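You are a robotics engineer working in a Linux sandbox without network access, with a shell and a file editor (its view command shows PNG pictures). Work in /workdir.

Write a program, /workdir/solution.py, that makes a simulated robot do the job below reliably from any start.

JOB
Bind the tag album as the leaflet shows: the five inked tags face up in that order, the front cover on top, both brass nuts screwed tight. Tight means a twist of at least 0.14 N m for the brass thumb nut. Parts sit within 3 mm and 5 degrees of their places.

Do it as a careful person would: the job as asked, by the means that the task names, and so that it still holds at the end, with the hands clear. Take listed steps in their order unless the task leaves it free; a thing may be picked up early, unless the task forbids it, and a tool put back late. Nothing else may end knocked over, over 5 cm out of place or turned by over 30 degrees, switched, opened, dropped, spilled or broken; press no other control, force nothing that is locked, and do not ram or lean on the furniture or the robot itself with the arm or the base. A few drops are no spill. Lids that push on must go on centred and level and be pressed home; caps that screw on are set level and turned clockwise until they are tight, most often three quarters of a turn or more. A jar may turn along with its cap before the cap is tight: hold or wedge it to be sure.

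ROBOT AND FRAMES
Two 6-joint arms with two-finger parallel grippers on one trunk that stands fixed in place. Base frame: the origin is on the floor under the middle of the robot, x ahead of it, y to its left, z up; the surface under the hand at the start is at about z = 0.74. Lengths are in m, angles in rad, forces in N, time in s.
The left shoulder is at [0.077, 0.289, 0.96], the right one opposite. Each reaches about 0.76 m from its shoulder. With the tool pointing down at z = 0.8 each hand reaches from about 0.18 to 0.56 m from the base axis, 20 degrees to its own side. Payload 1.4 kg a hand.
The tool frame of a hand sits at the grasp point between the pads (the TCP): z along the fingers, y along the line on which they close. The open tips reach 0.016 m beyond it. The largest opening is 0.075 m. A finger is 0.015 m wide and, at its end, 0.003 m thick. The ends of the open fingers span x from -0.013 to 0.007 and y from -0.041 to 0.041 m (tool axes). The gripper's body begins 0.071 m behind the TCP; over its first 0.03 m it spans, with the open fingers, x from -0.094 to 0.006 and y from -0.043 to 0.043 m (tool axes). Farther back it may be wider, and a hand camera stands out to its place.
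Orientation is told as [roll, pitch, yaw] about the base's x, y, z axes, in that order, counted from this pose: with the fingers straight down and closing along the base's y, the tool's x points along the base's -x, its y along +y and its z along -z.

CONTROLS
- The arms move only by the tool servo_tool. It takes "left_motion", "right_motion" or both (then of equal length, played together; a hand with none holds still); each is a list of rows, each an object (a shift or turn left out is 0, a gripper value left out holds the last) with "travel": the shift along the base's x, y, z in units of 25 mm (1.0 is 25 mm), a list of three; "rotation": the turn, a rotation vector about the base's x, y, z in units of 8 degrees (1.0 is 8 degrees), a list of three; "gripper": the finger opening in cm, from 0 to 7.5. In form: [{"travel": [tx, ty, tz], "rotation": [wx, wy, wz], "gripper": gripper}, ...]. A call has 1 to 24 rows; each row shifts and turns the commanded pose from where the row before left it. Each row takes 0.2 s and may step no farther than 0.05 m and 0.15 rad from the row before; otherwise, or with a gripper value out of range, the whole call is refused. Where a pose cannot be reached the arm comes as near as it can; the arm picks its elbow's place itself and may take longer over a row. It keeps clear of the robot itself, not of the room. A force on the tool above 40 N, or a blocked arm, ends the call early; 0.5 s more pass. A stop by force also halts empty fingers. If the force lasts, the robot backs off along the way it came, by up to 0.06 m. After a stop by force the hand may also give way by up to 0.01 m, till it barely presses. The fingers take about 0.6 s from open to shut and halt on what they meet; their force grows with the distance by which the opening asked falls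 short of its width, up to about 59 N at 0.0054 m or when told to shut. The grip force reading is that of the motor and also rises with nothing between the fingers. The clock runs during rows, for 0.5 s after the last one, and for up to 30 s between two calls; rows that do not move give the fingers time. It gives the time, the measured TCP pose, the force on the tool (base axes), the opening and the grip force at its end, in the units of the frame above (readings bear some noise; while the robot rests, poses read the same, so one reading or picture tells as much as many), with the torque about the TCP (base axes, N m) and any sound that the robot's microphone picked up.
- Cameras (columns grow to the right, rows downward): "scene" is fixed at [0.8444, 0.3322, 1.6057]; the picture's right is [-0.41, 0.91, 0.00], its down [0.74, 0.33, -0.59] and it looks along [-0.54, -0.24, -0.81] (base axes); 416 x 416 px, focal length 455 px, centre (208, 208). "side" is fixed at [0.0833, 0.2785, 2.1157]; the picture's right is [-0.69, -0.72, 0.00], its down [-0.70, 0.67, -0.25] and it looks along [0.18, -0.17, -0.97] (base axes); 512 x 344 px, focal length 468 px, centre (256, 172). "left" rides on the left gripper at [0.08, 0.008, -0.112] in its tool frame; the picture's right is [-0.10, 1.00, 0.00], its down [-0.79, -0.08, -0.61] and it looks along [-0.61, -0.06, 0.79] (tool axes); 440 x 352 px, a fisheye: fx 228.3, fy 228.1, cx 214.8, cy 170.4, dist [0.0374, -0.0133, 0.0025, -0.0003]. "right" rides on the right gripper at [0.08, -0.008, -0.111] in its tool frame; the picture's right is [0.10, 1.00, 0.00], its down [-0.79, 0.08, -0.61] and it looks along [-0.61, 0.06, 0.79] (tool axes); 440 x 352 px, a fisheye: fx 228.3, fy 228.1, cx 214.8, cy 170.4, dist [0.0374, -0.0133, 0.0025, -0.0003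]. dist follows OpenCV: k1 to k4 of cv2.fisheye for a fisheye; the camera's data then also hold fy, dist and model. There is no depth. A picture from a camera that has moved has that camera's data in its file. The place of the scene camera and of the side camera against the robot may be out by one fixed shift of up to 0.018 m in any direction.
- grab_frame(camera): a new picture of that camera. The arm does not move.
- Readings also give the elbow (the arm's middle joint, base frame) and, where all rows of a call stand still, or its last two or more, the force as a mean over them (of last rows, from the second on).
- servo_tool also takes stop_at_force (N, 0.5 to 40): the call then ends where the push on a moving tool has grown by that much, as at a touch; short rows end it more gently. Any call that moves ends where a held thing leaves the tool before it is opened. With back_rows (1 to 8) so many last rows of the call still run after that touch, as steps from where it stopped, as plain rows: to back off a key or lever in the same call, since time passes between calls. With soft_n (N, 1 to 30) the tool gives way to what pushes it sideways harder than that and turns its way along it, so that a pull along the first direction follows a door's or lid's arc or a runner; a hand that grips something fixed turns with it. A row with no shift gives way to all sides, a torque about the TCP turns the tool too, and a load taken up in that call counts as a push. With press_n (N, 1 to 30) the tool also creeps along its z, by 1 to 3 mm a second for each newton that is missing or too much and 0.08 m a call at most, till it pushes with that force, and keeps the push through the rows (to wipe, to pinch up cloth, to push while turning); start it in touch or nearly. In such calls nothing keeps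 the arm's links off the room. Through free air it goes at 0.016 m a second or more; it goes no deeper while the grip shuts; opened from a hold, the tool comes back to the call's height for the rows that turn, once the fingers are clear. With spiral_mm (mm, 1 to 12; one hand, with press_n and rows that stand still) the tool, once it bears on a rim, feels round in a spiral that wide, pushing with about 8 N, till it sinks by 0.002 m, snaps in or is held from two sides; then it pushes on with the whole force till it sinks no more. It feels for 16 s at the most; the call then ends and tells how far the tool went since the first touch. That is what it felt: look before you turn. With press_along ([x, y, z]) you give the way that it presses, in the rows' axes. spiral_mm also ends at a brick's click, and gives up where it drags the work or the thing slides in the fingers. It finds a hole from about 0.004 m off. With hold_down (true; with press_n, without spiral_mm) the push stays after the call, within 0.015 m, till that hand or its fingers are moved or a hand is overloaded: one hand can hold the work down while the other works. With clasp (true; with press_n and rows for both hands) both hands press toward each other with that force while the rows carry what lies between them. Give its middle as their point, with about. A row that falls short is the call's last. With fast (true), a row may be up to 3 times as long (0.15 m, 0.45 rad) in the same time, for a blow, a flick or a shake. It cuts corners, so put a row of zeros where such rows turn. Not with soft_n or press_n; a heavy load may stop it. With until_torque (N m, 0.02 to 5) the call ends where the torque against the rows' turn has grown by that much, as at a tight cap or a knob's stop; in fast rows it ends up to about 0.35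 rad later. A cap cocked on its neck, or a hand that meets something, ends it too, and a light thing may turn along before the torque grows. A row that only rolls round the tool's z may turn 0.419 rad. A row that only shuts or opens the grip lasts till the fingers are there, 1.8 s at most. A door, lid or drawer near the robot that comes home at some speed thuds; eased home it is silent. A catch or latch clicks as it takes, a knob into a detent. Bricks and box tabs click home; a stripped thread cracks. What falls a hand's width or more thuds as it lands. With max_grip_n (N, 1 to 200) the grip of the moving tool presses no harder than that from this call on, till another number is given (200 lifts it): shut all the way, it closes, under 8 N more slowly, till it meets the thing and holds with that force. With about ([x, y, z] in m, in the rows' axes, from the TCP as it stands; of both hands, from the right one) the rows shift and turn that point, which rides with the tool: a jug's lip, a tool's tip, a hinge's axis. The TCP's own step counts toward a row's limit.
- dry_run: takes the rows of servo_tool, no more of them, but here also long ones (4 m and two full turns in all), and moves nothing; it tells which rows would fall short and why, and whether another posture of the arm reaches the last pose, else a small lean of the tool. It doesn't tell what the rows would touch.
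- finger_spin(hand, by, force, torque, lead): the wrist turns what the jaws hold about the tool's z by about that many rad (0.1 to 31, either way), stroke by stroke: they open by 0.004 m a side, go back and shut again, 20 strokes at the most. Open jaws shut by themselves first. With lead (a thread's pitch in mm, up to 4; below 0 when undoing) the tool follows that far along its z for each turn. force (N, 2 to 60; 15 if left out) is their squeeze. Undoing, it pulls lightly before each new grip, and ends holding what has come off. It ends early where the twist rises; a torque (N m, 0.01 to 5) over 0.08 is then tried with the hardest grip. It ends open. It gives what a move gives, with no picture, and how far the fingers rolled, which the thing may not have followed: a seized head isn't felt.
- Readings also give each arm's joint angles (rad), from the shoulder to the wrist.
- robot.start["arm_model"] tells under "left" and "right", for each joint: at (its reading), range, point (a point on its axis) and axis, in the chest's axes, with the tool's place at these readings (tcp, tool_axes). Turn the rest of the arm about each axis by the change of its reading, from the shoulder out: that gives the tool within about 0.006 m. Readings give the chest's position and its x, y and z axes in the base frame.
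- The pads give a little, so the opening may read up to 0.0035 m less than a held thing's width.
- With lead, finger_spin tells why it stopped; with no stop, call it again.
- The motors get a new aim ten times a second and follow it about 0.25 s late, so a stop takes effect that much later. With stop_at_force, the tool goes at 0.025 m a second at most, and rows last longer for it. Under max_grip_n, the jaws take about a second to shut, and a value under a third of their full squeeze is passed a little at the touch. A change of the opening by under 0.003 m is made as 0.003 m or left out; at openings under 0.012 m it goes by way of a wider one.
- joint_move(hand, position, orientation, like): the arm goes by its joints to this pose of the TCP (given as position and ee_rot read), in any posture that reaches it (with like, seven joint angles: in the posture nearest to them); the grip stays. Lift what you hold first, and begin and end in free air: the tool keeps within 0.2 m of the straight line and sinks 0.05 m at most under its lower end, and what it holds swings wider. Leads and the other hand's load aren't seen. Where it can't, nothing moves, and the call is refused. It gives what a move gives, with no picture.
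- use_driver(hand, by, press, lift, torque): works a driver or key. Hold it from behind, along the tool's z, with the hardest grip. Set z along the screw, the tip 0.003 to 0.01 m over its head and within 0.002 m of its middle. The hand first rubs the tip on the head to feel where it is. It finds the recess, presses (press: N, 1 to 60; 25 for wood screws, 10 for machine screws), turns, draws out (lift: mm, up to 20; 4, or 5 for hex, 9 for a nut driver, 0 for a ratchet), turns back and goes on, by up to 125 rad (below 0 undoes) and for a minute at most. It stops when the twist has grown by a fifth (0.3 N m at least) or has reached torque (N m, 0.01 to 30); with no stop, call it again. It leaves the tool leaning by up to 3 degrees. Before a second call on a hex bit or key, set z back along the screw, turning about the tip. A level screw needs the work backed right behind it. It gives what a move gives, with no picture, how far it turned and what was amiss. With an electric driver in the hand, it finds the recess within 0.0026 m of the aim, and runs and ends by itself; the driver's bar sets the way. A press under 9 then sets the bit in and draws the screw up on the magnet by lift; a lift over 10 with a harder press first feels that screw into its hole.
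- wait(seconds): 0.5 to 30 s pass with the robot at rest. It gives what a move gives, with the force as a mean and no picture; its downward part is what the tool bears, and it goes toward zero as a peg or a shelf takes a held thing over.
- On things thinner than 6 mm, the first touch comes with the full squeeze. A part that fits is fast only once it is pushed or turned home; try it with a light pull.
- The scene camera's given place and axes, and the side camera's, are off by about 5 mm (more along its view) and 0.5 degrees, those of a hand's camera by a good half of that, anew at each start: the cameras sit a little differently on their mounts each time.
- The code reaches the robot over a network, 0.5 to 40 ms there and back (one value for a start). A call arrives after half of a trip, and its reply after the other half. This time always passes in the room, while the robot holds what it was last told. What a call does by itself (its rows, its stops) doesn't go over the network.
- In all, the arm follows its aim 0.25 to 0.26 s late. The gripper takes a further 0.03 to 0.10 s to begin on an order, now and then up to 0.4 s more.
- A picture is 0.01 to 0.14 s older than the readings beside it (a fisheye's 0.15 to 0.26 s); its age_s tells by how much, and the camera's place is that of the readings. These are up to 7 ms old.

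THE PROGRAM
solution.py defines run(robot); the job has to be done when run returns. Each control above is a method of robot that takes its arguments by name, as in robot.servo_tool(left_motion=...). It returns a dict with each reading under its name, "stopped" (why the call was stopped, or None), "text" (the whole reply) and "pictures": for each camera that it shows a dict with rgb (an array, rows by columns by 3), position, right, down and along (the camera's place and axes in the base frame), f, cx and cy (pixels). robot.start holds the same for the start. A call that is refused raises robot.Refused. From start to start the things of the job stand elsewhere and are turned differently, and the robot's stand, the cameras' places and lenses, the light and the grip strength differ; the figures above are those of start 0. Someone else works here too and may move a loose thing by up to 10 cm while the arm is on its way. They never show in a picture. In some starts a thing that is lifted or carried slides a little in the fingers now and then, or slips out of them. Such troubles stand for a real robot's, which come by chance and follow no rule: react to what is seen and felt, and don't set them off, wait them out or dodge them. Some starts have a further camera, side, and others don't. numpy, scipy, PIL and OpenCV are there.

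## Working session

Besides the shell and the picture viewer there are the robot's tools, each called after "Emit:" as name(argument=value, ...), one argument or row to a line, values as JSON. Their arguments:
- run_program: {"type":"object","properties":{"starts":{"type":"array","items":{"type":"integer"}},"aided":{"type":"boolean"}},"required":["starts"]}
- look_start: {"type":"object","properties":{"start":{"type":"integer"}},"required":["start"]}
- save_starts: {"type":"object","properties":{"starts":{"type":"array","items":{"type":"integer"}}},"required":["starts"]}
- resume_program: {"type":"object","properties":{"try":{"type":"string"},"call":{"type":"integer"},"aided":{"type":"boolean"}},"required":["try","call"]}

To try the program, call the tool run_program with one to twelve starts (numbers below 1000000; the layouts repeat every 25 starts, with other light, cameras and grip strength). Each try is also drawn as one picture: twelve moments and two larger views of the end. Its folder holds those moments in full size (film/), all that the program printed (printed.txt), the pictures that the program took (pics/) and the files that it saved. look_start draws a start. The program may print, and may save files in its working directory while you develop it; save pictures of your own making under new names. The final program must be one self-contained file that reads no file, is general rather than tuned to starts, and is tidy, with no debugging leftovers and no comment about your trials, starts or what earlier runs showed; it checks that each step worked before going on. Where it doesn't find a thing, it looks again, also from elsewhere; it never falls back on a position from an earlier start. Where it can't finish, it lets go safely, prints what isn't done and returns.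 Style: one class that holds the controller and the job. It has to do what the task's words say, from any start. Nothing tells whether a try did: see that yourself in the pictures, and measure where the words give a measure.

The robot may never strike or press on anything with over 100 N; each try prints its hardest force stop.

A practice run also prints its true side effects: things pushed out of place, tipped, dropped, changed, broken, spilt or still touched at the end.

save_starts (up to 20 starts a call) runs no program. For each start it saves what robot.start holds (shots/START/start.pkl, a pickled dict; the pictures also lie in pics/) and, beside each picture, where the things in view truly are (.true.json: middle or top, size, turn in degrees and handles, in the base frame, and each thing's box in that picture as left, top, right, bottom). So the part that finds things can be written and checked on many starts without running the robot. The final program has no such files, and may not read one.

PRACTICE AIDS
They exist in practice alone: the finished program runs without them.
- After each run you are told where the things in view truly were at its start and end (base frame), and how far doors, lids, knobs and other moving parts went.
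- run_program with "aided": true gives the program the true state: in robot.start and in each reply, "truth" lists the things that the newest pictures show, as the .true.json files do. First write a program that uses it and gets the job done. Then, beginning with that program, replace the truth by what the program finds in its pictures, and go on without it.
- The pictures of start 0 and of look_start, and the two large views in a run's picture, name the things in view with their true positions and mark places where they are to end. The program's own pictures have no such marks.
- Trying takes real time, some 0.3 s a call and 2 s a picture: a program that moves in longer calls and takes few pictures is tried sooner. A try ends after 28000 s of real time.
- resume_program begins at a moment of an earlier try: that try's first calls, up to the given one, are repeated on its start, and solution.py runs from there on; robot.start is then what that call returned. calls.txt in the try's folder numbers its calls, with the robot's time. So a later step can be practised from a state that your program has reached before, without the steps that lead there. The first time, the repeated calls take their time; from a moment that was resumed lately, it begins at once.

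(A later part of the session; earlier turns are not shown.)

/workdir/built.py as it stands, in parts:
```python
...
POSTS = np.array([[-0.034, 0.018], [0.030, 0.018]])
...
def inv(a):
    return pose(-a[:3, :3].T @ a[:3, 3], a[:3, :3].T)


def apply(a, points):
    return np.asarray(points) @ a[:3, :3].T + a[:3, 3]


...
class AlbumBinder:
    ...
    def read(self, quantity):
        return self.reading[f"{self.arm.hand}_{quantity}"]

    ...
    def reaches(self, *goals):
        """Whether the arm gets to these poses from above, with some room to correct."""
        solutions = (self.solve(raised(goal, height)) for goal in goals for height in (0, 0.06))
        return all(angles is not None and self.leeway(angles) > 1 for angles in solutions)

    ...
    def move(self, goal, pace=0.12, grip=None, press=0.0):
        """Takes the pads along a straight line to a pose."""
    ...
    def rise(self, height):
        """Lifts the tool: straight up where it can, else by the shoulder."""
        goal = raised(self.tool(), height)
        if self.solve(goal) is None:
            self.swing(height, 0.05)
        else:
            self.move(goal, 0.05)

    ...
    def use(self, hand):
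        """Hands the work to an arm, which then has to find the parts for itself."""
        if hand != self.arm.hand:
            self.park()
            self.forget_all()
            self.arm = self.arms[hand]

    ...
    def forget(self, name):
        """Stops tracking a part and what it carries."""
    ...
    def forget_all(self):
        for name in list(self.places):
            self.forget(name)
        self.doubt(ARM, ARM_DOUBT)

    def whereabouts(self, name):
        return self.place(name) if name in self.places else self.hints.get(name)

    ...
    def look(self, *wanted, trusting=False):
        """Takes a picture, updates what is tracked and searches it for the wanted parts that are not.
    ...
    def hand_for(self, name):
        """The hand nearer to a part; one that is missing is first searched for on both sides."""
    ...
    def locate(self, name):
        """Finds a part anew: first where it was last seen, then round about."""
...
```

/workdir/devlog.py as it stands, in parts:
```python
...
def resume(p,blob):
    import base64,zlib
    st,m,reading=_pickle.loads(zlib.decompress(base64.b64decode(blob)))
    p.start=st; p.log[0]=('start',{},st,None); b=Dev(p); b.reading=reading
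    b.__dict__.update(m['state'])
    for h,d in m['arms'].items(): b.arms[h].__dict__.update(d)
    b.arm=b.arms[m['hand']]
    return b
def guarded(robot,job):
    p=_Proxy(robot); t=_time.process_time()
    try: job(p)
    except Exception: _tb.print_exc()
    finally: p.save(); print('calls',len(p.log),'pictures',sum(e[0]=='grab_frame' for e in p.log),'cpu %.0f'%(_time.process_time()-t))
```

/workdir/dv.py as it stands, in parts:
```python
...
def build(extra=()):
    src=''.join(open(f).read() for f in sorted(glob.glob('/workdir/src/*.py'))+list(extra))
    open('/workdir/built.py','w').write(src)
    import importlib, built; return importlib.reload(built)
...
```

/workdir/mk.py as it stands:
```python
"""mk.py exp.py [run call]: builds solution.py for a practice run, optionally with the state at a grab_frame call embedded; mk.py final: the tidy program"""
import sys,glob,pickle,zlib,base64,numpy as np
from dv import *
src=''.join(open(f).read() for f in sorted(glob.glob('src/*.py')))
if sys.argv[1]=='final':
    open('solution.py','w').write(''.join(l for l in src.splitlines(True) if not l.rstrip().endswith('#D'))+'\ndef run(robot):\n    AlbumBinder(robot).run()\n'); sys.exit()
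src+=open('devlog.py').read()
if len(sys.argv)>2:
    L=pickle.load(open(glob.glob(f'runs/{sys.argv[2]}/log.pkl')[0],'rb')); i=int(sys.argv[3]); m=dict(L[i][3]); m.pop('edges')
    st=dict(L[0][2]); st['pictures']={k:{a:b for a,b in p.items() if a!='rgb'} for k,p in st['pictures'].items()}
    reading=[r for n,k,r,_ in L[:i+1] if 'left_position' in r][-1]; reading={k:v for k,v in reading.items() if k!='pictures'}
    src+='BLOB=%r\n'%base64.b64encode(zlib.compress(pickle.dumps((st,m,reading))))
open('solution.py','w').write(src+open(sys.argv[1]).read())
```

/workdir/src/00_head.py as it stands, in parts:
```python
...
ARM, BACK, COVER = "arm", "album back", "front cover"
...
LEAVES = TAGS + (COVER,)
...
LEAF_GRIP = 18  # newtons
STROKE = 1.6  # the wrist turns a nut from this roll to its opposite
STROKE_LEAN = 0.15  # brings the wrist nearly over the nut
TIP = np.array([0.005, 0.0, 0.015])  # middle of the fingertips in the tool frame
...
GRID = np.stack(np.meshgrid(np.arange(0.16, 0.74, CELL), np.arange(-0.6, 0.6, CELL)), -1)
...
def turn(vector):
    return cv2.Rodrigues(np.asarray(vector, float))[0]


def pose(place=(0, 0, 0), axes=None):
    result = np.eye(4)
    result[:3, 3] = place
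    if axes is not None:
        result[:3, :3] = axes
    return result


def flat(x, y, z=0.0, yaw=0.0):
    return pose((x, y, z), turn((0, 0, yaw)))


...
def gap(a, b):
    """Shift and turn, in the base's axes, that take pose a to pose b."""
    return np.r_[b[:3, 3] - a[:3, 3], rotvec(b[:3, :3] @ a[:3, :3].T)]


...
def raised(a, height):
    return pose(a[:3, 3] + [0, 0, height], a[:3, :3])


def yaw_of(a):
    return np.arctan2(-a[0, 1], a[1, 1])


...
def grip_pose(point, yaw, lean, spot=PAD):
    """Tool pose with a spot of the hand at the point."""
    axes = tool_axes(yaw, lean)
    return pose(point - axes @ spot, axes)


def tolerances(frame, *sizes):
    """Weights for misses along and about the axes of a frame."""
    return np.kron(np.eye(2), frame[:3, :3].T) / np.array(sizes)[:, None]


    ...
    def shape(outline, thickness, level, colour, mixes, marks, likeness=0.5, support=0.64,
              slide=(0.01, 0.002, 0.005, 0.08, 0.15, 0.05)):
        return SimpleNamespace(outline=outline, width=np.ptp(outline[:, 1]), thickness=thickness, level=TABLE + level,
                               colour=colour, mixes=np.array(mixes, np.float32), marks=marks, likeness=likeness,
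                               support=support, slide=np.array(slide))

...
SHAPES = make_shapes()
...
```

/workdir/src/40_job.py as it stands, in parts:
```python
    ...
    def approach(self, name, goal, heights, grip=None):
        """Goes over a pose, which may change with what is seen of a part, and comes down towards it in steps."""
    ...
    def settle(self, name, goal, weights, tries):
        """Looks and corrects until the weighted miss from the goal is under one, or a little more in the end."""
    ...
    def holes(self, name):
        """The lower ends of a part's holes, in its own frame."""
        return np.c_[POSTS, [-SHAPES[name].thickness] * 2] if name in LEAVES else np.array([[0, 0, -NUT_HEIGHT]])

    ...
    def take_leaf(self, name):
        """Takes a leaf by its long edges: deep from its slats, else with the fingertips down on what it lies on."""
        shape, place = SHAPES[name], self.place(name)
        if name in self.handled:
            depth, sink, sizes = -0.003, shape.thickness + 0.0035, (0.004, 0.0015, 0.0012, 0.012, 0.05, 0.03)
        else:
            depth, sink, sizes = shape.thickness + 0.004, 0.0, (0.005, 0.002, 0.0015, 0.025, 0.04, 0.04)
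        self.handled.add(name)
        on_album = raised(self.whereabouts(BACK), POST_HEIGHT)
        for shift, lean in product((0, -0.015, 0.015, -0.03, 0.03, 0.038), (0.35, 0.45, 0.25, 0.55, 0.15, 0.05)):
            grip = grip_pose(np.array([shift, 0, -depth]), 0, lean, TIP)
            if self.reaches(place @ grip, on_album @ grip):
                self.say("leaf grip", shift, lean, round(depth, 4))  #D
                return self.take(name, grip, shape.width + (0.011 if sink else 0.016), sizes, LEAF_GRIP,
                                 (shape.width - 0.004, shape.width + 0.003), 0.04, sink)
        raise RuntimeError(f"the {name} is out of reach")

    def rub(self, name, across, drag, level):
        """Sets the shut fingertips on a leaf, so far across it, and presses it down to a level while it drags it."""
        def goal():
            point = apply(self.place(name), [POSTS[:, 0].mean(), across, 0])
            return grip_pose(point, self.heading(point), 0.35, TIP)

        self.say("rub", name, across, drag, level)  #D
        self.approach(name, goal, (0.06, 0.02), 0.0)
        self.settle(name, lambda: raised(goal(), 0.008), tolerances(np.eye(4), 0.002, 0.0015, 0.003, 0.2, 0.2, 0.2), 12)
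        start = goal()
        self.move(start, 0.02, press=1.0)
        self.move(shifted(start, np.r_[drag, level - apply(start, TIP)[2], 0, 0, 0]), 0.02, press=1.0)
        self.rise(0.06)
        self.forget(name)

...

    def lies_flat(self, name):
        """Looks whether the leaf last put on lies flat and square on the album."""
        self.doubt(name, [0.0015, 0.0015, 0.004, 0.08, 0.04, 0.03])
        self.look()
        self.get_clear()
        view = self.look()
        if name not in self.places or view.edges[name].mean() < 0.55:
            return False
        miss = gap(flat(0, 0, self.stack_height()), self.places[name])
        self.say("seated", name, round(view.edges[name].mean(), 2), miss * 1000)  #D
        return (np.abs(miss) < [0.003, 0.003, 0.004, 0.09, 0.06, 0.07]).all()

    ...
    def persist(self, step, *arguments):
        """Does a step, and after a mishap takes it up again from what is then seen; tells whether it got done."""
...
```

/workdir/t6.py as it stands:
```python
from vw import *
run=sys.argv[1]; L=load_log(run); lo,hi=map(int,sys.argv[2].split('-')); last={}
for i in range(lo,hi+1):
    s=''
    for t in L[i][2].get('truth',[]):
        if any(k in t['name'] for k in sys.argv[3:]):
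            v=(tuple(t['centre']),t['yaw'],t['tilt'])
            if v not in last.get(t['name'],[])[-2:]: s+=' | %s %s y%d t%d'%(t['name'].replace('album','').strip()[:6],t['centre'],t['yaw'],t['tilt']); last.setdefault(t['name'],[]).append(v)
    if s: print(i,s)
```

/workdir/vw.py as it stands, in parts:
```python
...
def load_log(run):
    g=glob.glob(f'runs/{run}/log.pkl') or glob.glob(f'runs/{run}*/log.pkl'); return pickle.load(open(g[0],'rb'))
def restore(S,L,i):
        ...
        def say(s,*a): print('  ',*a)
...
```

```bash
cd /workdir && export OMP_NUM_THREADS=1 && cat > l1.py <<'E'
import glob,sys,re,collections
tot=collections.Counter()
for f in sorted(sum([glob.glob(f'runs/{r}_*/notes.txt') for r in sys.argv[1:]],[])):
    cur=None; seqs=[]
    def flush():
        if cur and seqs:
            tot[len(seqs)]+=1
            if len(seqs)>1: print(f.split('/')[1],cur,' || '.join(s[min(2,len(s)-1)] for s in seqs))
    for l in open(f):
        w=l.split()
        if len(w)<4: continue
        if w[3]=='==':
            flush(); cur=' '.join(w[5:]) if w[4]=='add_leaf' else None; seqs=[]
        if w[3]=='lower' and cur:
            if w[4]=='0': seqs.append([])
            seqs[-1].append(' '.join(re.search(r'\[(.*?)\]',l).group(1).split()))
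    flush()
print(tot)
E
python l1.py 026 028 029 030 031
```

```text
026_start56 green tag -0.7 1.4 -1.8 -0.7 0.8 -2.4 || -0.3 1.2 -2.2 -0.3 0.4 -2.7
026_start58 green tag -0.9 1. -1.5 -0.9 1.1 -1.5 || -0.6 1. -1.7 -0.6 1. -1.9
028_start30 yellow tag 3.4 -2.2 -0.4 3.4 -2.4 -0.7 || -0.3 0.7 -2.3 -0.3 0.5 -2.4
028_start37 yellow tag -1.6 1.1 -2.1 -1.6 1.9 -2.2 || 0.9 1. -14.4 0.9 0.8 -14.4
028_start38 green tag -1.2 0.7 -1.4 -1.3 1.3 -1.7 || -0.7 0.9 -2. -0.7 0.8 -1.7 || -1.8 0.8 -1.4 -1.8 1.3 -1.6 || 0.5 0.4 -2.6 0.5 0.4 -2.3
029_start28 green tag -1.2 1. -1.4 -1.2 1.1 -1.1 || -0.5 0.7 -2. -0.5 0.2 -1.9
030_start4 blue tag 0.3 -0.9 0.8 0.3 -0.3 3.1 || -0. -1. -0.6 -0.1 -0.5 3. || 0.5 -1.8 5.7 0.5 -1.6 7.4
031_start8 green tag -0.8 1. -2.2 -0.8 0.2 -2.9 || -0.7 0.7 -1.8 -0.7 1.2 -2.2 || -1.8 1. -2.1 -1.8 0.9 -3.2 || -0. 1.2 -2.2 -0. 0.6 -2.7 || -1.1 2. -1.5 -1.1 2.3 -1. || -0.1 -1.4 -0.4 -0.2 -1.7 1.4 || -0.6 0.7 -1.3 -0.6 1. -1.6
Counter({1: 234, 2: 5, 4: 1, 3: 1, 7: 1})
```

```bash
cd /workdir && export OMP_NUM_THREADS=1 && cat > l2.py <<'E'
import glob,sys,re,collections,numpy as np
np.set_printoptions(precision=2,suppress=True)
D=collections.defaultdict(list)
for f in sorted(sum([glob.glob(f'runs/{r}_*/notes.txt') for r in sys.argv[1:]],[])):
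    cur=None; seq=[]
    for l in open(f):
        w=l.split()
        if len(w)<4: continue
        if w[3]=='==': cur=w[5] if w[4]=='add_leaf' else None; seq=[]
        if w[3]=='lower' and cur:
            if w[4]=='0': seq=[]
            seq.append(np.array(re.search(r'\[(.*?)\]',l).group(1).split(),float).reshape(2,3).mean(0))
        if w[3]=='seated' and len(seq)>2: D[cur,w[2]].append(np.r_[seq[1],seq[-1],len(seq)])
for k in sorted(D): a=np.array(D[k]); print(k,len(a),a.mean(0),a.std(0)[:6])
E
python l2.py 026 028 029 030 031
```

```text
('blue', 'l') 40 [ -0.65   0.5   -2.85  -0.27   1.33 -17.98   4.8 ] [0.52 0.2  1.81 0.31 1.48 0.8 ]
('blue', 'r') 2 [ -0.35  -0.05  -1.07  -2.65  -1.02 -17.47   6.5 ] [0.25 0.   0.47 1.55 1.38 0.68]
('front', 'r') 28 [-0.11 -0.71 -2.04 -0.09 -1.75 -7.17  3.82] [0.25 0.42 1.17 0.43 0.71 1.46]
('green', 'l') 42 [ -0.56   0.62  -1.78  -0.69   3.83 -16.17   5.12] [0.33 0.27 0.83 2.63 1.85 1.49]
('orange', 'l') 38 [ -0.53   0.85  -2.36  -0.1    2.7  -11.54   4.21] [0.26 0.49 1.52 0.53 1.3  1.33]
('orange', 'r') 2 [ -0.3   -0.85  -2.58  -0.35  -2.62 -14.38   4.  ] [0.   0.05 0.43 0.15 0.38 0.82]
('pink', 'r') 35 [-0.47 -1.25 -3.43 -0.21 -2.09 -9.12  3.69] [0.27 0.53 1.74 0.72 0.71 0.93]
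('yellow', 'l') 40 [ -0.58   0.74  -2.04  -0.31   2.98 -13.63   4.8 ] [0.26 0.43 1.29 0.89 1.3  1.15]
```

```bash
cd /workdir && export OMP_NUM_THREADS=1 && cat > g1.py <<'E'
from vw import *
S=build(); np.set_printoptions(precision=1,suppress=True,linewidth=200)
for f in sorted(sum([glob.glob(f'runs/{r}*/notes.txt') for r in sys.argv[1:]],[])):
    N=[l.split() for l in open(f)]; L=None; care=False
    for w in N:
        if len(w)>4 and w[3]=='leaf' and w[4]=='grip': care=float(w[-1])<0
        if len(w)>5 and w[3]=='grip' and care and w[4] not in('album','first','second'):
            L=L or load_log(f.split('/')[1]); i=int(w[0]); name=w[4]+' '+w[5]; out=[]
            for k in range(i,min(i+14,len(L))):
                if L[k][2].get('stopped'): out.append('LOST'); break
                if L[k][0]=='grab_frame' and isinstance(L[k][3],dict):
                    st=L[k][3]['state']
                    if st['carriers'].get(name)!='arm': break
                    P=S.inv(st['places'][name]); d=-S.apply(P,[[.007,s*.027,.016] for s in(-1,1)])[:,2]*1000
                    out.append('%.1f/%.1f'%tuple(d))
            h=L[i+1][3]['hand'] if isinstance(L[i+1][3],dict) else 'left'
            print(f.split('/')[1],i,name,w[6:],'Fz',L[i-1][2][h+'_wrist_force'][2],L[i][2][h+'_wrist_force'][2],' '.join(out))
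E
python g1.py 031
```

```text
031_start0 103 blue tag ['0.057', '16.0'] Fz 0.1 -0.8 
031_start0 123 blue tag ['0.057', '15.5'] Fz 0.0 -0.3 
031_start0 141 blue tag ['0.057', '15.9'] Fz 0.4 -0.1 
031_start0 159 blue tag ['0.0572', '14.8'] Fz 0.3 0.5 
031_start0 179 blue tag ['0.057', '17.3'] Fz -0.1 0.0 
031_start0 199 blue tag ['0.057', '15.5'] Fz 0.8 0.1 
031_start0 219 blue tag ['0.057', '14.3'] Fz -0.9 0.2 
031_start0 238 blue tag ['0.057', '16.9'] Fz -0.1 0.2 
031_start1 128 green tag ['0.0531', '15.1'] Fz 1.2 1.0 7.1/7.2 6.7/6.9 6.6/6.8 6.4/6.6 6.5/6.7 6.5/6.7 6.6/6.8
031_start1 196 yellow tag ['0.0534', '14.6'] Fz 2.5 3.9 3.1/2.7 2.9/2.4 2.9/2.4 2.6/2.1 2.6/2.2 2.6/2.2
031_start10 90 blue tag ['0.0532', '16.1'] Fz 7.2 6.0 2.4/2.2 2.3/2.1 2.1/1.7 2.2/1.9 2.3/1.9 2.3/1.9 2.4/2.1
031_start10 245 orange tag ['0.053', '14.8'] Fz 3.5 3.3 2.7/2.7 2.0/2.0 2.3/2.2 2.0/1.7 2.0/1.9 2.1/2.0
031_start2 95 blue tag ['0.053', '15.1'] Fz 2.6 2.1 2.9/4.2 2.4/3.8 2.2/3.9 2.2/3.8 2.2/3.7 2.3/3.8
031_start2 168 green tag ['0.053', '16.2'] Fz 5.1 4.9 2.7/2.0 2.6/2.0 2.4/1.8 2.5/1.9 2.6/2.0 2.6/2.0 2.6/2.0
031_start4 98 blue tag ['0.0532', '15.4'] Fz 3.0 3.1 2.5/2.3 1.9/2.2 2.2/2.3 LOST
031_start6 236 blue tag ['0.0571', '14.8'] Fz -0.8 0.5 
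031_start6 256 blue tag ['0.0571', '15.0'] Fz -0.9 -0.2 
031_start6 274 blue tag ['0.0544', '15.5'] Fz 1.2 2.0 3.4/3.9 2.6/2.8 2.6/2.7 2.5/2.5 2.6/2.6 2.6/2.6
031_start6 384 yellow tag ['0.053', '14.4'] Fz 5.9 6.3 3.5/2.0 3.5/1.8 3.5/1.8 3.3/1.7 3.3/1.7 3.4/1.8 3.6/1.9
031_start6 540 orange tag ['0.0532', '15.0'] Fz 2.6 3.3 3.7/3.0 LOST
031_start6 560 orange tag ['0.053', '15.4'] Fz 2.6 2.1 2.9/3.3 2.5/2.8 2.8/2.7 2.5/2.7 2.7/2.8 2.7/2.9
031_start8 92 blue tag ['0.0531', '14.1'] Fz 5.7 4.5 2.1/1.9 1.7/1.7 1.5/1.2 1.6/1.4 1.7/1.4 1.7/1.5 1.7/1.5
031_start8 267 green tag ['0.0534', '14.9'] Fz 0.4 2.7 7.5/8.6 7.2/8.5 7.2/8.5 7.2/8.4 6.9/8.0 7.1/8.2 7.2/8.3
031_start8 342 yellow tag ['0.0532', '14.9'] Fz 2.9 3.4 3.4/2.9 2.8/2.4 2.6/2.0 LOST
031_start8 410 yellow tag ['0.0532', '14.9'] Fz 6.5 5.5 2.2/2.4 1.9/2.4 1.8/2.4 1.4/1.7 1.5/1.8 1.5/1.8
```

```bash
cd /workdir && export OMP_NUM_THREADS=1 && cat > g2.py <<'E'
from vw import *
run=sys.argv[1]; L=load_log(run); lo,hi=map(int,sys.argv[2].split('-'))
for i in range(lo,min(hi+1,len(L))):
    n,k,r,_=L[i]
    if n=='servo_tool':
        h='left' if 'left_motion' in k else 'right'; rows=k[h+'_motion']
        print(i,h[0],len(rows),'trav',np.round(np.sum([x['travel'] for x in rows],0)*25,1),'pos',r[h+'_position'],'F',r[h+'_wrist_force'],'w',r[h+'_width'],r['stopped'] or '')
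E
python g2.py 031_start8 353-365; python g2.py 031_start6 143-155;  python g2.py 031_start6 433-445; python g2.py 031_start1 289-299
```

```text
354 r 10 trav [-29.6  60.1 -30.4] pos [0.3318, 0.0228, 0.8241] F [-0.1, 0.7, -0.8] w 0.0 
356 r 6 trav [  1.2  -1.5 -41.4] pos [0.3328, 0.0199, 0.7822] F [0.0, -1.6, 0.1] w 0.0 
359 r 7 trav [  0.8   0.9 -10.8] pos [0.334, 0.0229, 0.7726] F [0.0, 0.8, -0.1] w 0.0 
361 r 6 trav [ -5.8  -7.5 -25.3] pos [0.3339, 0.0229, 0.7669] F [-0.9, -0.1, 6.7] w 0.0 
362 r 11 trav [-10.6  34.6  -9.2] pos [0.3308, 0.058, 0.7603] F [-0.4, -0.5, 0.4] w 0.0 stopped in row 11 (right hand): the force on the tool passed its limit at 40 N (the readings are from after the stop); the commanded pose is now the measured one
363 r 3 trav [0. 0. 0.] pos [0.3375, 0.0522, 0.761] F [1.9, -1.3, 2.6] w 0.0451 
364 r 10 trav [ 6.7 -4.3 63. ] pos [0.3368, 0.0496, 0.817] F [2.4, 1.6, 0.0] w 0.0453 
144 r 9 trav [14.5 18.5 -1.5] pos [0.3758, -0.0323, 0.848] F [1.2, 1.6, -0.6] w 0.0 
146 r 6 trav [  1.6  -1.4 -43.2] pos [0.3765, -0.0316, 0.8032] F [0.9, -0.5, -0.5] w 0.0 
149 r 7 trav [ -0.5   3.2 -11.2] pos [0.3776, -0.0286, 0.795] F [-0.5, -0.5, -0.9] w 0.0 
151 r 6 trav [-1.   0.8 -0.3] pos [0.375, -0.0287, 0.7929] F [-0.1, -0.1, 0.0] w 0.0 
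153 r 7 trav [ -6.8  -6.8 -25.4] pos [0.3716, -0.0279, 0.7846] F [0.5, 0.4, 8.4] w 0.0 
154 r 10 trav [  3.7  -5.5 -19.8] pos [0.3745, -0.0283, 0.7835] F [-3.2, -2.5, 18.9] w 0.0 
155 r 12 trav [ 2.5 12.7 97.5] pos [0.373, -0.0276, 0.8444] F [-0.5, 0.2, -0.2] w 0.0 
434 r 9 trav [0.7 9.5 1.2] pos [0.3748, -0.0241, 0.8494] F [-0.4, 1.0, -0.6] w 0.0 
436 r 6 trav [ -2.5  -3.5 -45.9] pos [0.3695, -0.0302, 0.8016] F [1.1, 0.7, -0.5] w 0.0 
439 r 6 trav [ -3.1   1.6 -10.3] pos [0.3685, -0.0276, 0.7916] F [0.5, 0.7, -0.3] w 0.0 
441 r 6 trav [0.9 0.3 1.2] pos [0.369, -0.026, 0.7947] F [-0.6, -0.9, -0.2] w 0.0 
443 r 9 trav [ -6.2  -5.9 -26.4] pos [0.3658, -0.0268, 0.7852] F [0.2, -0.6, 9.6] w 0.0 
444 r 9 trav [ -1.4   0.9 -13.2] pos [0.3662, -0.0258, 0.7852] F [-1.9, -2.1, 13.9] w 0.0 
445 r 12 trav [ 3.3  3.9 94.2] pos [0.3656, -0.027, 0.849] F [-0.1, -0.6, -0.9] w 0.0 
290 l 11 trav [  0.8  26.6 -18.9] pos [0.4102, 0.0523, 0.8355] F [1.1, -1.0, 0.2] w 0.0 
292 l 6 trav [ -0.7   1.6 -40.8] pos [0.4085, 0.0558, 0.7933] F [0.0, 0.6, -0.1] w 0.0 
295 l 7 trav [  0.1   2.1 -11. ] pos [0.4093, 0.0567, 0.7854] F [-1.0, 0.2, -0.4] w 0.0 
297 l 6 trav [ -9.9   7.  -27.8] pos [0.4067, 0.06, 0.7758] F [0.0, 0.3, 6.9] w 0.0 
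298 l 5 trav [ 9.9 -7.4 26.8] pos [0.4064, 0.0584, 0.7781] F [1.5, -1.3, -0.1] w 0.0 
299 l 11 trav [-3.4  2.  56. ] pos [0.4054, 0.0589, 0.8389] F [0.7, 0.4, -1.6] w 0.0 
```

```bash
cd /workdir && export OMP_NUM_THREADS=1 && cp -r src src_v6 && python - <<'E'
s=open('src/40_job.py').read()
a=s.index('    def rub(self'); b=s.index('    def lies_flat(self')
new='''    def poke(self, name, across, side, path):
        """Takes a fingertip along a path, counted from a point so far across a loose leaf.

        side picks a finger of the open hand, which then slants inwards, or with 0 the shut pair.
        """
        def stance(point):
            frame = flat(*apply(self.place(name), [0, across, 0]), yaw_of(self.place(name)))
            hand = grip_pose(np.zeros(3), 0, lean, TIP + [0, 0.0375 * side, 0])
            return frame @ pose(point, turn((-0.3 * side, 0, 0))) @ hand

        for lean in LEANS:
            if self.reaches(*map(stance, path)):
                break
        self.say("poke", name, across, side, lean)  #D
        self.approach(name, lambda: stance(path[0]), (0.06, 0.025), 0.075 * abs(side))
        self.settle(name, lambda: raised(stance(path[0]), 0.014),
                    tolerances(np.eye(4), 0.003, 0.0015, 0.003, 0.2, 0.2, 0.2), 12)
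        for goal in [*map(stance, path)]:
            self.move(goal, 0.02)
        self.rise(0.06)
        self.forget(name)

    def covers_album(self, name):
        """Whether a leaf that lies on the album hides what was on top, as it does when it is on the posts."""
        view, place = self.look(), self.place(name)
        chart = self.chart(view, place[2, 3], SHAPES[[BACK, *self.stack][-1]].colour)
        cells = apply(inv(place), np.dstack([GRID, np.full(GRID.shape[:2], place[2, 3])]))
        beyond = (np.abs(cells[..., :2]) - SHAPES[name].outline.max(0)).max(2)
        self.say("covers", [int(((chart > 0) & (beyond > m) & (beyond < 0.035)).sum()) for m in (0.004, 0.006, 0.007, 0.008)])  #D
        return ((chart > 0) & (beyond > 0.006) & (beyond < 0.035)).sum() < 60

    def fell_home(self, name):
        """Sees to a leaf that is loose again until it can be taken; tells whether it is on the posts instead.

        One that may hang on the posts is pressed down between its holes; one that leans is shoved off its prop.
        """
        for attempt in range(6):
            self.use(self.hand_for(name))
            self.locate(name)
            place, album = self.place(name), self.whereabouts(BACK)
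            slope, side = place[2, 1], np.sign(place[2, 1])
            near = album is not None and np.linalg.norm(gap(album, place)[:2]) < 0.055
            self.say("fell", name, near, place[2, :2] * 100, place[:3, 3] * 1000)  #D
            home = near and abs(slope) < 0.17 and self.covers_album(name)
            if attempt % 2 == 0 and (home or near and slope > 0.17):
                self.poke(name, 0.022, 0, [(0, 0, 0), (0, 0, -0.008 - 0.045 * max(slope, 0))])
            elif abs(slope) < 0.26:
                return home
            else:
                self.poke(name, side * SHAPES[name].width / 2, side,
                          [(0, 0.006 * side, -0.011), (0, -0.004 * side, -0.011), (0, -0.032 * side, 0.001)])
        raise RuntimeError(f"the {name} does not lie level")

'''
s=s[:a]+new+s[b:]
s=s.replace("(0.35, 0.45, 0.25, 0.55, 0.15, 0.05)):","LEANS):")
open('src/40_job.py','w').write(s)
h=open('src/00_head.py').read()
h=h.replace("STROKE = 1.6","LEANS = (0.35, 0.45, 0.25, 0.55, 0.15, 0.05)  # how the hand may lean forward at a leaf, the best first\nSTROKE = 1.6",1)
open('src/00_head.py','w').write(h)
E
cat > cv1.py <<'E'
from vw import *
S=build()
for r in sorted(glob.glob('runs/031_*')):
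    r=r.split('/')[1]; L=None; prev=None
    for l in open(f'runs/{r}/notes.txt'):
        w=l.split()
        if len(w)>4 and w[3]=='fell' and abs(float(l.split('[')[1].split(']')[0].split()[1]))<17:
            L=L or load_log(r); i=int(w[0]); name=w[4]+' '+w[5]; b,v,m=restore(S,L,i); b.look=lambda:v
            T={t['name']:t for t in L[i][2]['truth']}; t=[t for n,t in T.items() if w[4] in n][0]
            rel=np.round((np.array(t['centre'])-T['album back']['centre'])[:2]*1000) if 'album back' in T else None
            print(r,i,name,rel,'est',round(np.linalg.norm(S.gap(b.whereabouts(S.BACK),b.place(name))[:2])*1000),end=''); b.covers_album(name)
E
python cv1.py
cat > exp21.py <<'E'

def run(robot):
    def job(p):
        b=resume(p,BLOB); b.forget_all(); b.persist(b.add_leaf,LEAVES[len(b.stack)])
    guarded(robot,job)
E
python mk.py exp21.py 031_start6 91; sed -n 90,94p runs/031_start6/calls.txt | cut -c1-150
```

```text
031_start0 83 blue tag [0. 0.] est 22   covers [33, 8, 1, 1]
031_start0 109 blue tag [0. 0.] est 25   covers [36, 9, 0, 0]
031_start0 129 blue tag [0. 1.] est 27   covers [37, 11, 2, 2]
031_start0 147 blue tag [0. 0.] est 27   covers [48, 16, 3, 3]
031_start0 165 blue tag [0. 0.] est 30   covers [55, 19, 5, 5]
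031_start0 185 blue tag [0. 1.] est 31   covers [71, 29, 17, 17]
031_start0 205 blue tag [0. 1.] est 34   covers [99, 53, 32, 30]
031_start0 225 blue tag [0. 0.] est 35   covers [114, 71, 48, 48]
031_start1 109 green tag [135. 184.] est 230   covers [0, 0, 0, 0]
031_start1 182 yellow tag [  0. -21.] est 16   covers [403, 353, 326, 303]
031_start1 288 pink tag [0. 0.] est 16   covers [0, 0, 0, 0]
031_start1 301 pink tag [0. 0.] est 14   covers [0, 0, 0, 0]
031_start10 77 blue tag [-19. 109.] est 115   covers [61, 61, 61, 61]
031_start10 229 orange tag [  3. -12.] est 24   covers [326, 279, 233, 233]
031_start10 298 pink tag [0. 1.] est 3   covers [0, 0, 0, 0]
031_start10 311 pink tag [0. 1.] est 5   covers [0, 0, 0, 0]
031_start2 81 blue tag [  2. -13.] est 26   covers [204, 151, 106, 103]
031_start2 153 green tag [33. 91.] est 99   covers [0, 0, 0, 0]
031_start2 305 pink tag [1. 1.] est 3   covers [15, 0, 0, 0]
031_start2 320 pink tag [1. 1.] est 3   covers [2, 1, 1, 0]
031_start4 81 blue tag [ 33. 173.] est 180   covers [69, 67, 66, 65]
031_start6 223 blue tag [ 1. -1.] est 36   covers [76, 38, 24, 20]
031_start6 241 blue tag [1. 0.] est 37   covers [72, 30, 16, 16]
031_start6 261 blue tag [1. 1.] est 39   covers [112, 48, 31, 28]
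031_start6 371 yellow tag [-43. 139.] est 150   covers [0, 0, 0, 0]
031_start6 529 orange tag [ -2. -15.] est 38   covers [255, 204, 179, 153]
031_start6 547 orange tag [ -1. -14.] est 39   covers [211, 161, 145, 111]
031_start8 77 blue tag [-15. 100.] est 111   covers [0, 0, 0, 0]
031_start8 254 green tag [106. 300.] est 317   covers [0, 0, 0, 0]
031_start8 328 yellow tag [  1. -15.] est 29   covers [204, 155, 106, 106]
031_start8 397 yellow tag [-27.  47.] est 67   covers [883, 836, 786, 786]
031_start8 511 pink tag [0. 0.] est 6   covers [0, 0, 0, 0]
031_start8 524 pink tag [0. 0.] est 6   covers [0, 0, 0, 0]
90 167.6 s servo_tool
91 167.6 s grab_frame
92 171.2 s servo_tool
93 171.2 s grab_frame
94 173.0 s servo_tool
```

```bash
cd /workdir && export OMP_NUM_THREADS=1 && sed -i 's/(beyond < 0.035)).sum() < 60/(beyond < 0.035)).sum() < 90/' src/40_job.py && python mk.py exp21.py 031_start6 91
```

```text
(no output)
```

Emit:
resume_program(
  try="031_start6",
  call=91,
  aided=true,
)

```text
start 6: the program ran to its end; ended at 1026 s after 468 calls; force stops 0; side effects: none; picture: runs/032_start6/film.png
truly, at the start (base frame, m): album back middle [0.321, 0.014, 0.755], turned 68.0 degrees; blue album tag middle [0.31, 0.25, 0.757], turned -90.0 degrees; green album tag middle [0.448, 0.249, 0.757], turned -90.0 degrees; yellow album tag middle [0.31, 0.164, 0.757], turned -90.0 degrees; orange album tag middle [0.311, 0.336, 0.757], turned -90.0 degrees; pink album tag middle [0.335, -0.189, 0.757], turned -89.0 degrees; album front cover middle [0.336, -0.275, 0.758], turned -89.0 degrees; brass thumb nut middle [0.447, -0.193, 0.754], turned 91.0 degrees; brass thumb nut middle [0.448, -0.263, 0.754], turned 91.0 degrees; album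 tag board middle [0.372, 0.25, 0.748], turned -90.0 degrees; album cover board middle [0.398, -0.274, 0.748], turned -89.0 degrees; album leaflet middle [0.664, 0.106, 0.873], turned -77.0 degrees
truly, at the end (base frame, m): album back middle [0.375, -0.049, 0.755], turned -87.0 degrees; blue album tag middle [0.369, -0.026, 0.766], turned -87.0 degrees; green album tag middle [0.448, 0.249, 0.757], turned -90.0 degrees; yellow album tag middle [0.31, 0.164, 0.757], turned -90.0 degrees; orange album tag middle [0.311, 0.336, 0.757], turned -90.0 degrees; pink album tag middle [0.335, -0.189, 0.757], turned -89.0 degrees; album front cover middle [0.336, -0.275, 0.758], turned -89.0 degrees; brass thumb nut middle [0.447, -0.193, 0.754], turned 91.0 degrees; brass thumb nut middle [0.448, -0.263, 0.754], turned 91.0 degrees; album cover board middle [0.398, -0.274, 0.748], turned -89.0 degrees; album leaflet middle [0.664, 0.106, 0.873], turned -77.0 degrees; album tag board middle [0.372, 0.25, 0.748], turned -90.0 degrees
Mishap: the blue tag is no longer where it was.
Mishap: the blue tag is no longer where it was.
Mishap: the blue tag is no longer where it was.
Mishap: the blue tag is no longer where it was.
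Mishap: the blue tag is no longer where it was.
Mishap: the blue tag is no longer where it was.
Mishap: the blue tag is no longer where it was.
Mishap: the blue tag is no longer where it was.
Mishap: the blue tag is no longer where it was.
Mishap: the blue tag is no longer where it was.
calls 469 pictures 215 cpu 86
```

```bash
cd /workdir && export OMP_NUM_THREADS=1 && head -70 runs/032_start6/notes.txt | cut -c1-130; python t6.py 032_start6 1-60 blue back | cut -c1-130; python g2.py 032_start6 1-45; python vw.py 032_start6 1-42 -s 0.9 -c 5 -b 20,0,420,280
```

```text
0 168s r == add_leaf blue tag
2 170s r try blue tag 0.79 47 0.74 0.04
2 170s r try blue tag 0.79 48 0.79 0.23
2 170s r try blue tag 0.79 46 0.72 -0.14
2 170s r try blue tag 0.79 48 0.98 0.47
2 170s r try blue tag 0.79 47 0.62 -0.34
2 170s r try blue tag 0.79 48 0.98 0.52
2 170s r try blue tag 0.79 45 0.62 -0.51
2 170s r fell blue tag True [-0.5 47.1] [336.2 -39.8 759.3]
2 170s r poke blue tag 0.022 0 0.35
7 175s r settle 0 4.2 [ -2.8   5.1  -6.8   1.  -14.5  -5.8]
9 177s r settle 1 0.56 [ -1.5  -0.1  -0.3 -23.8 -31.1  -1.5]
22 201s r try right board 0.36 42 1.0 0.0
24 205s r refit right board 7 7 18
24 205s r lost right board 7 18
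24 205s r MISHAP the blue tag is no longer where it was
28 211s r try right board 0.5 49 1.0 0.0
28 211s r try pink tag 0.53 29 0.97 0.01
28 211s r try front cover 0.4 39 0.85 -0.01
28 211s r signs 10
28 211s r try front cover 0.4 39 0.74 -0.05
28 211s r signs 2
28 211s r try front cover 0.38 35 0.66 -0.01
28 211s r signs 1
28 211s r try front cover 0.38 30 0.73 0.01
28 211s r signs 0
28 211s r try first nut 0.8 24 1.0 0.0
28 211s r try second nut 0.79 24 1.0 0.0
30 215s r refit second nut 15 24 24
32 218s r refit first nut 2 1 8
32 218s r try front cover 0.42 65 0.45 0.01
32 218s r try front cover 0.42 65 0.42 -0.01
32 218s r try front cover 0.35 68 0.4 0.02
32 218s r try front cover 0.35 68 0.41 -0.01
32 218s r try front cover 0.33 68 0.49 0.05
32 218s r try front cover 0.33 68 0.38 -0.04
34 222s r try album back 0.78 52 0.98 0.0
34 222s r signs 0.77184856 0.011259541
34 222s r try album back 0.78 52 0.98 0.0
34 222s r signs 0.004943058 0.7655321
34 222s r try front cover 0.7 68 0.76 0.01
34 222s r signs 1
34 222s r try front cover 0.7 68 0.81 -0.01
34 222s r signs 4
34 222s r try front cover 0.36 20 1.0 -0.01
34 222s r try front cover 0.36 21 0.95 0.01
36 226s r refit right board 3 3 15
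36 226s r lost right board 3 16
36 226s r refit album back 13 15 24
36 226s r try front cover 0.5 68 0.57 0.02
36 226s r try front cover 0.5 68 0.46 -0.04
36 226s r try front cover 0.46 68 0.47 0.01
36 226s r try front cover 0.46 68 0.57 -0.08
36 226s r try front cover 0.34 68 0.26 0.0
36 226s r try front cover 0.34 67 0.31 0.01
38 229s r try front cover 0.5 60 0.73 -0.01
38 229s r signs 0
38 229s r try front cover 0.5 60 0.75 0.01
38 229s r signs 1
38 229s r try front cover 0.37 53 0.68 0.05
38 229s r signs 10
38 229s r try front cover 0.37 52 0.48 -0.01
40 233s r refit pink tag 16 34 35
40 233s r try right board 0.55 54 1.0 0.0
40 233s r try front cover 0.49 54 0.85 -0.01
40 233s r signs 16
40 233s r try front cover 0.49 54 0.7 -0.01
40 233s r signs 4
44 239s r refit first nut 8 22 24
44 239s r refit front cover 0 8 8
1  | back [0.375, -0.036, 0.755] y-92 t0 | blue   [0.37, -0.034, 0.762] y-92 t34
10  | blue   [0.37, -0.038, 0.772] y-92 t0
11  | back [0.375, -0.048, 0.755] y-88 t0 | blue   [0.369, -0.026, 0.766] y-88 t70
12  | back [0.375, -0.049, 0.755] y-87 t0 | blue   [0.369, -0.026, 0.766] y-87 t70
1 r 8 trav [-33.8 -17.3  16.4] pos [0.362, -0.0507, 0.8522] F [-0.5, 0.4, -1.1] w 0.075 
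3 r 14 trav [10.9 16.7 -3.4] pos [0.3745, -0.0327, 0.8476] F [1.1, 1.0, -0.3] w 0.0 
5 r 6 trav [  2.2  -1.8 -38.6] pos [0.3763, -0.0364, 0.8074] F [-2.4, -1.4, -0.3] w 0.0 
8 r 7 trav [-1.6  4.2 -8.6] pos [0.3747, -0.0296, 0.801] F [-0.7, -1.1, -0.5] w 0.0 
10 r 9 trav [ -1.4   1.8 -15. ] pos [0.3711, -0.0286, 0.7862] F [-0.3, -0.2, 1.2] w 0.0 
11 r 13 trav [  0.7   0.1 -31.4] pos [0.374, -0.0269, 0.7544] F [-1.8, -1.8, -0.6] w 0.0 
12 r 11 trav [-0.6  1.1 64.1] pos [0.3727, -0.0277, 0.8186] F [-0.3, 0.2, 0.3] w 0.0 
13 r 15 trav [-14.3 -25.7  33.5] pos [0.3578, -0.0527, 0.8541] F [2.0, 1.1, 0.1] w 0.075 
15 r 7 trav [ 34.  -15.8  36.2] pos [0.3936, -0.0684, 0.8894] F [-0.9, -0.5, 0.0] w 0.075 
17 r 10 trav [-125.9   11.2    5.3] pos [0.2661, -0.0576, 0.8953] F [0.6, -0.2, 0.3] w 0.075 
19 r 14 trav [82.6 86.6 -8. ] pos [0.3496, 0.028, 0.8869] F [-0.8, 0.8, -0.1] w 0.075 
21 r 14 trav [  -9.7 -188.9    8.3] pos [0.3382, -0.1602, 0.8959] F [-0.9, -0.3, -0.1] w 0.075 
23 r 16 trav [106.7  95.1 -43. ] pos [0.4464, -0.0641, 0.8538] F [-3.2, -1.9, -0.6] w 0.075 
25 r 3 trav [0. 0. 0.] pos [0.4465, -0.064, 0.8539] F [-3.2, -2.5, -1.0] w 0.075 
27 r 14 trav [ -40.1 -285.5   47. ] pos [0.4035, -0.3496, 0.9006] F [1.2, -0.7, -0.8] w 0.075 
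29 r 14 trav [ 94.4 -39.8 -18.7] pos [0.5002, -0.3896, 0.882] F [-5.4, 0.9, -1.8] w 0.075 
31 r 9 trav [ 24.9 126.6  39.7] pos [0.5294, -0.2643, 0.916] F [3.9, 1.0, 1.6] w 0.075 
33 r 15 trav [-102.2   49.5   11.1] pos [0.4174, -0.2156, 0.9267] F [-2.2, -0.3, -2.1] w 0.075 
35 r 14 trav [ 94.   84.9 -55.6] pos [0.5201, -0.1285, 0.8837] F [2.4, 0.6, 1.6] w 0.075 
37 r 9 trav [-87.5  65.2  38.2] pos [0.4259, -0.068, 0.9104] F [-2.6, -2.0, -1.8] w 0.075 
39 r 15 trav [ -75.1 -316.3    9.5] pos [0.3585, -0.3813, 0.9281] F [1.6, -0.1, -0.4] w 0.075 
41 r 10 trav [ 86.8  -3.6 -41.9] pos [0.4401, -0.3845, 0.8808] F [-2.1, 0.4, -1.2] w 0.075 
43 r 8 trav [ 27.8 125.1  19.1] pos [0.4678, -0.2593, 0.9004] F [-0.6, -0.6, -0.7] w 0.075 
45 r 12 trav [-110.    40.8   23.9] pos [0.3595, -0.2171, 0.925] F [0.5, 0.9, 1.1] w 0.075 
```

View /workdir/v/a.png

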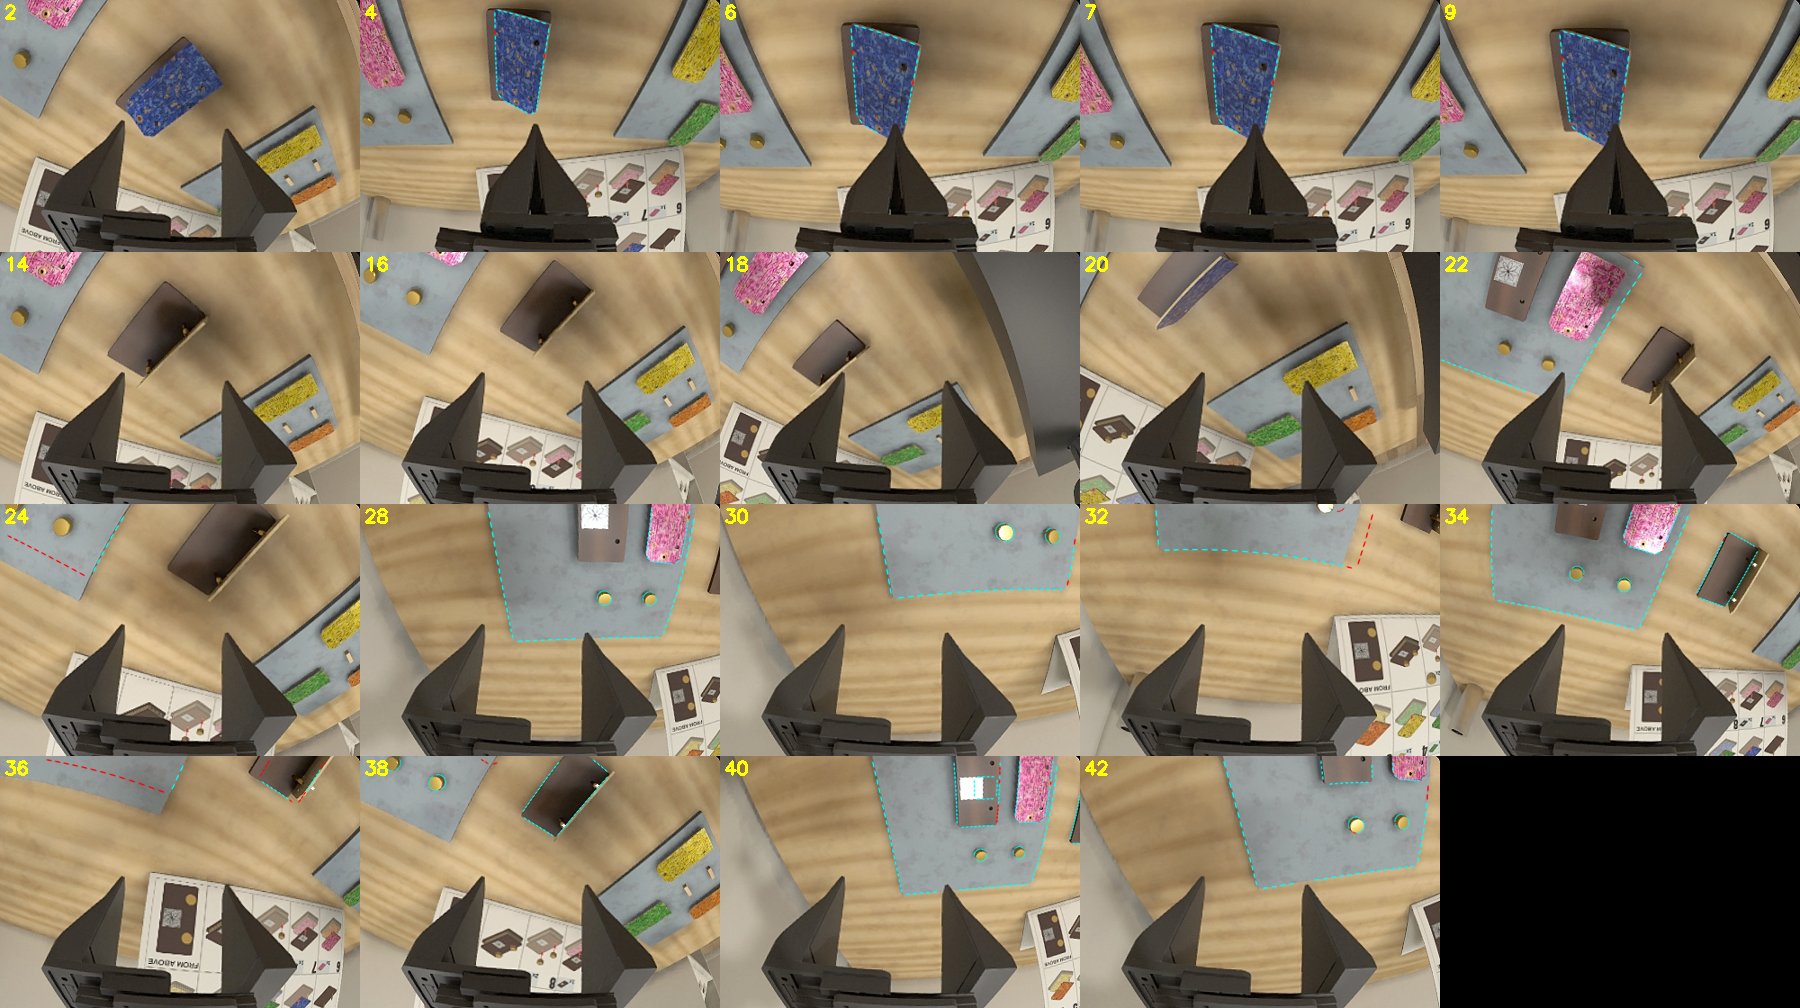

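```bash
cd /workdir && export OMP_NUM_THREADS=1 && python - <<'E'
s=open('src/40_job.py').read()
s=s.replace('''            if attempt % 2 == 0 and (home or near and slope > 0.17):
                self.poke(name, 0.022, 0, [(0, 0, 0), (0, 0, -0.008 - 0.045 * max(slope, 0))])
''','''            if home and not attempt or near and slope > 0.17 and attempt % 3 == 2:
                self.poke(name, POSTS[0, 1], 0, [(0, 0, 0), (0, 0, -0.007)])
''')
s=s.replace("One that may hang on the posts is pressed down between its holes; one that leans is shoved off its prop.","One that leans is shoved off its prop; one that may stick on the posts is pressed down between its holes.")
open('src/40_job.py','w').write(s)
E
python mk.py exp21.py 031_start6 91
```

```text
(no output)
```

Emit:
resume_program(
  try="031_start6",
  call=91,
  aided=true,
)

```text
start 6: the program ran to its end; ended at 437 s after 187 calls; force stops 0; side effects: none; picture: runs/033_start6/film.png
truly, at the start (base frame, m): album back middle [0.321, 0.014, 0.755], turned 68.0 degrees; blue album tag middle [0.31, 0.25, 0.757], turned -90.0 degrees; green album tag middle [0.448, 0.249, 0.757], turned -90.0 degrees; yellow album tag middle [0.31, 0.164, 0.757], turned -90.0 degrees; orange album tag middle [0.311, 0.336, 0.757], turned -90.0 degrees; pink album tag middle [0.335, -0.189, 0.757], turned -89.0 degrees; album front cover middle [0.336, -0.275, 0.758], turned -89.0 degrees; brass thumb nut middle [0.447, -0.193, 0.754], turned 91.0 degrees; brass thumb nut middle [0.448, -0.263, 0.754], turned 91.0 degrees; album tag board middle [0.372, 0.25, 0.748], turned -90.0 degrees; album cover board middle [0.398, -0.274, 0.748], turned -89.0 degrees; album leaflet middle [0.664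, 0.106, 0.873], turned -77.0 degrees
truly, at the end (base frame, m): album back middle [0.373, -0.045, 0.755], turned -94.0 degrees; blue album tag middle [0.373, -0.045, 0.747], turned -94.0 degrees; green album tag middle [0.448, 0.249, 0.757], turned -90.0 degrees; yellow album tag middle [0.31, 0.164, 0.757], turned -90.0 degrees; orange album tag middle [0.311, 0.336, 0.757], turned -90.0 degrees; pink album tag middle [0.335, -0.189, 0.757], turned -89.0 degrees; album front cover middle [0.336, -0.275, 0.758], turned -89.0 degrees; brass thumb nut middle [0.447, -0.193, 0.754], turned 91.0 degrees; brass thumb nut middle [0.448, -0.263, 0.754], turned 91.0 degrees; album cover board middle [0.398, -0.274, 0.748], turned -89.0 degrees; album tag board middle [0.372, 0.25, 0.748], turned -90.0 degrees; album leaflet middle [0.664, 0.106, 0.873], turned -77.0 degrees
Mishap: the right arm stopped early (stopped in row 11 (right hand): the held thing left the tool; the commanded pose is now the measured one).
Mishap: the left arm stopped early (stopped in row 5 (left hand): the held thing left the tool; the commanded pose is now the measured one).
calls 188 pictures 76 cpu 10
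```

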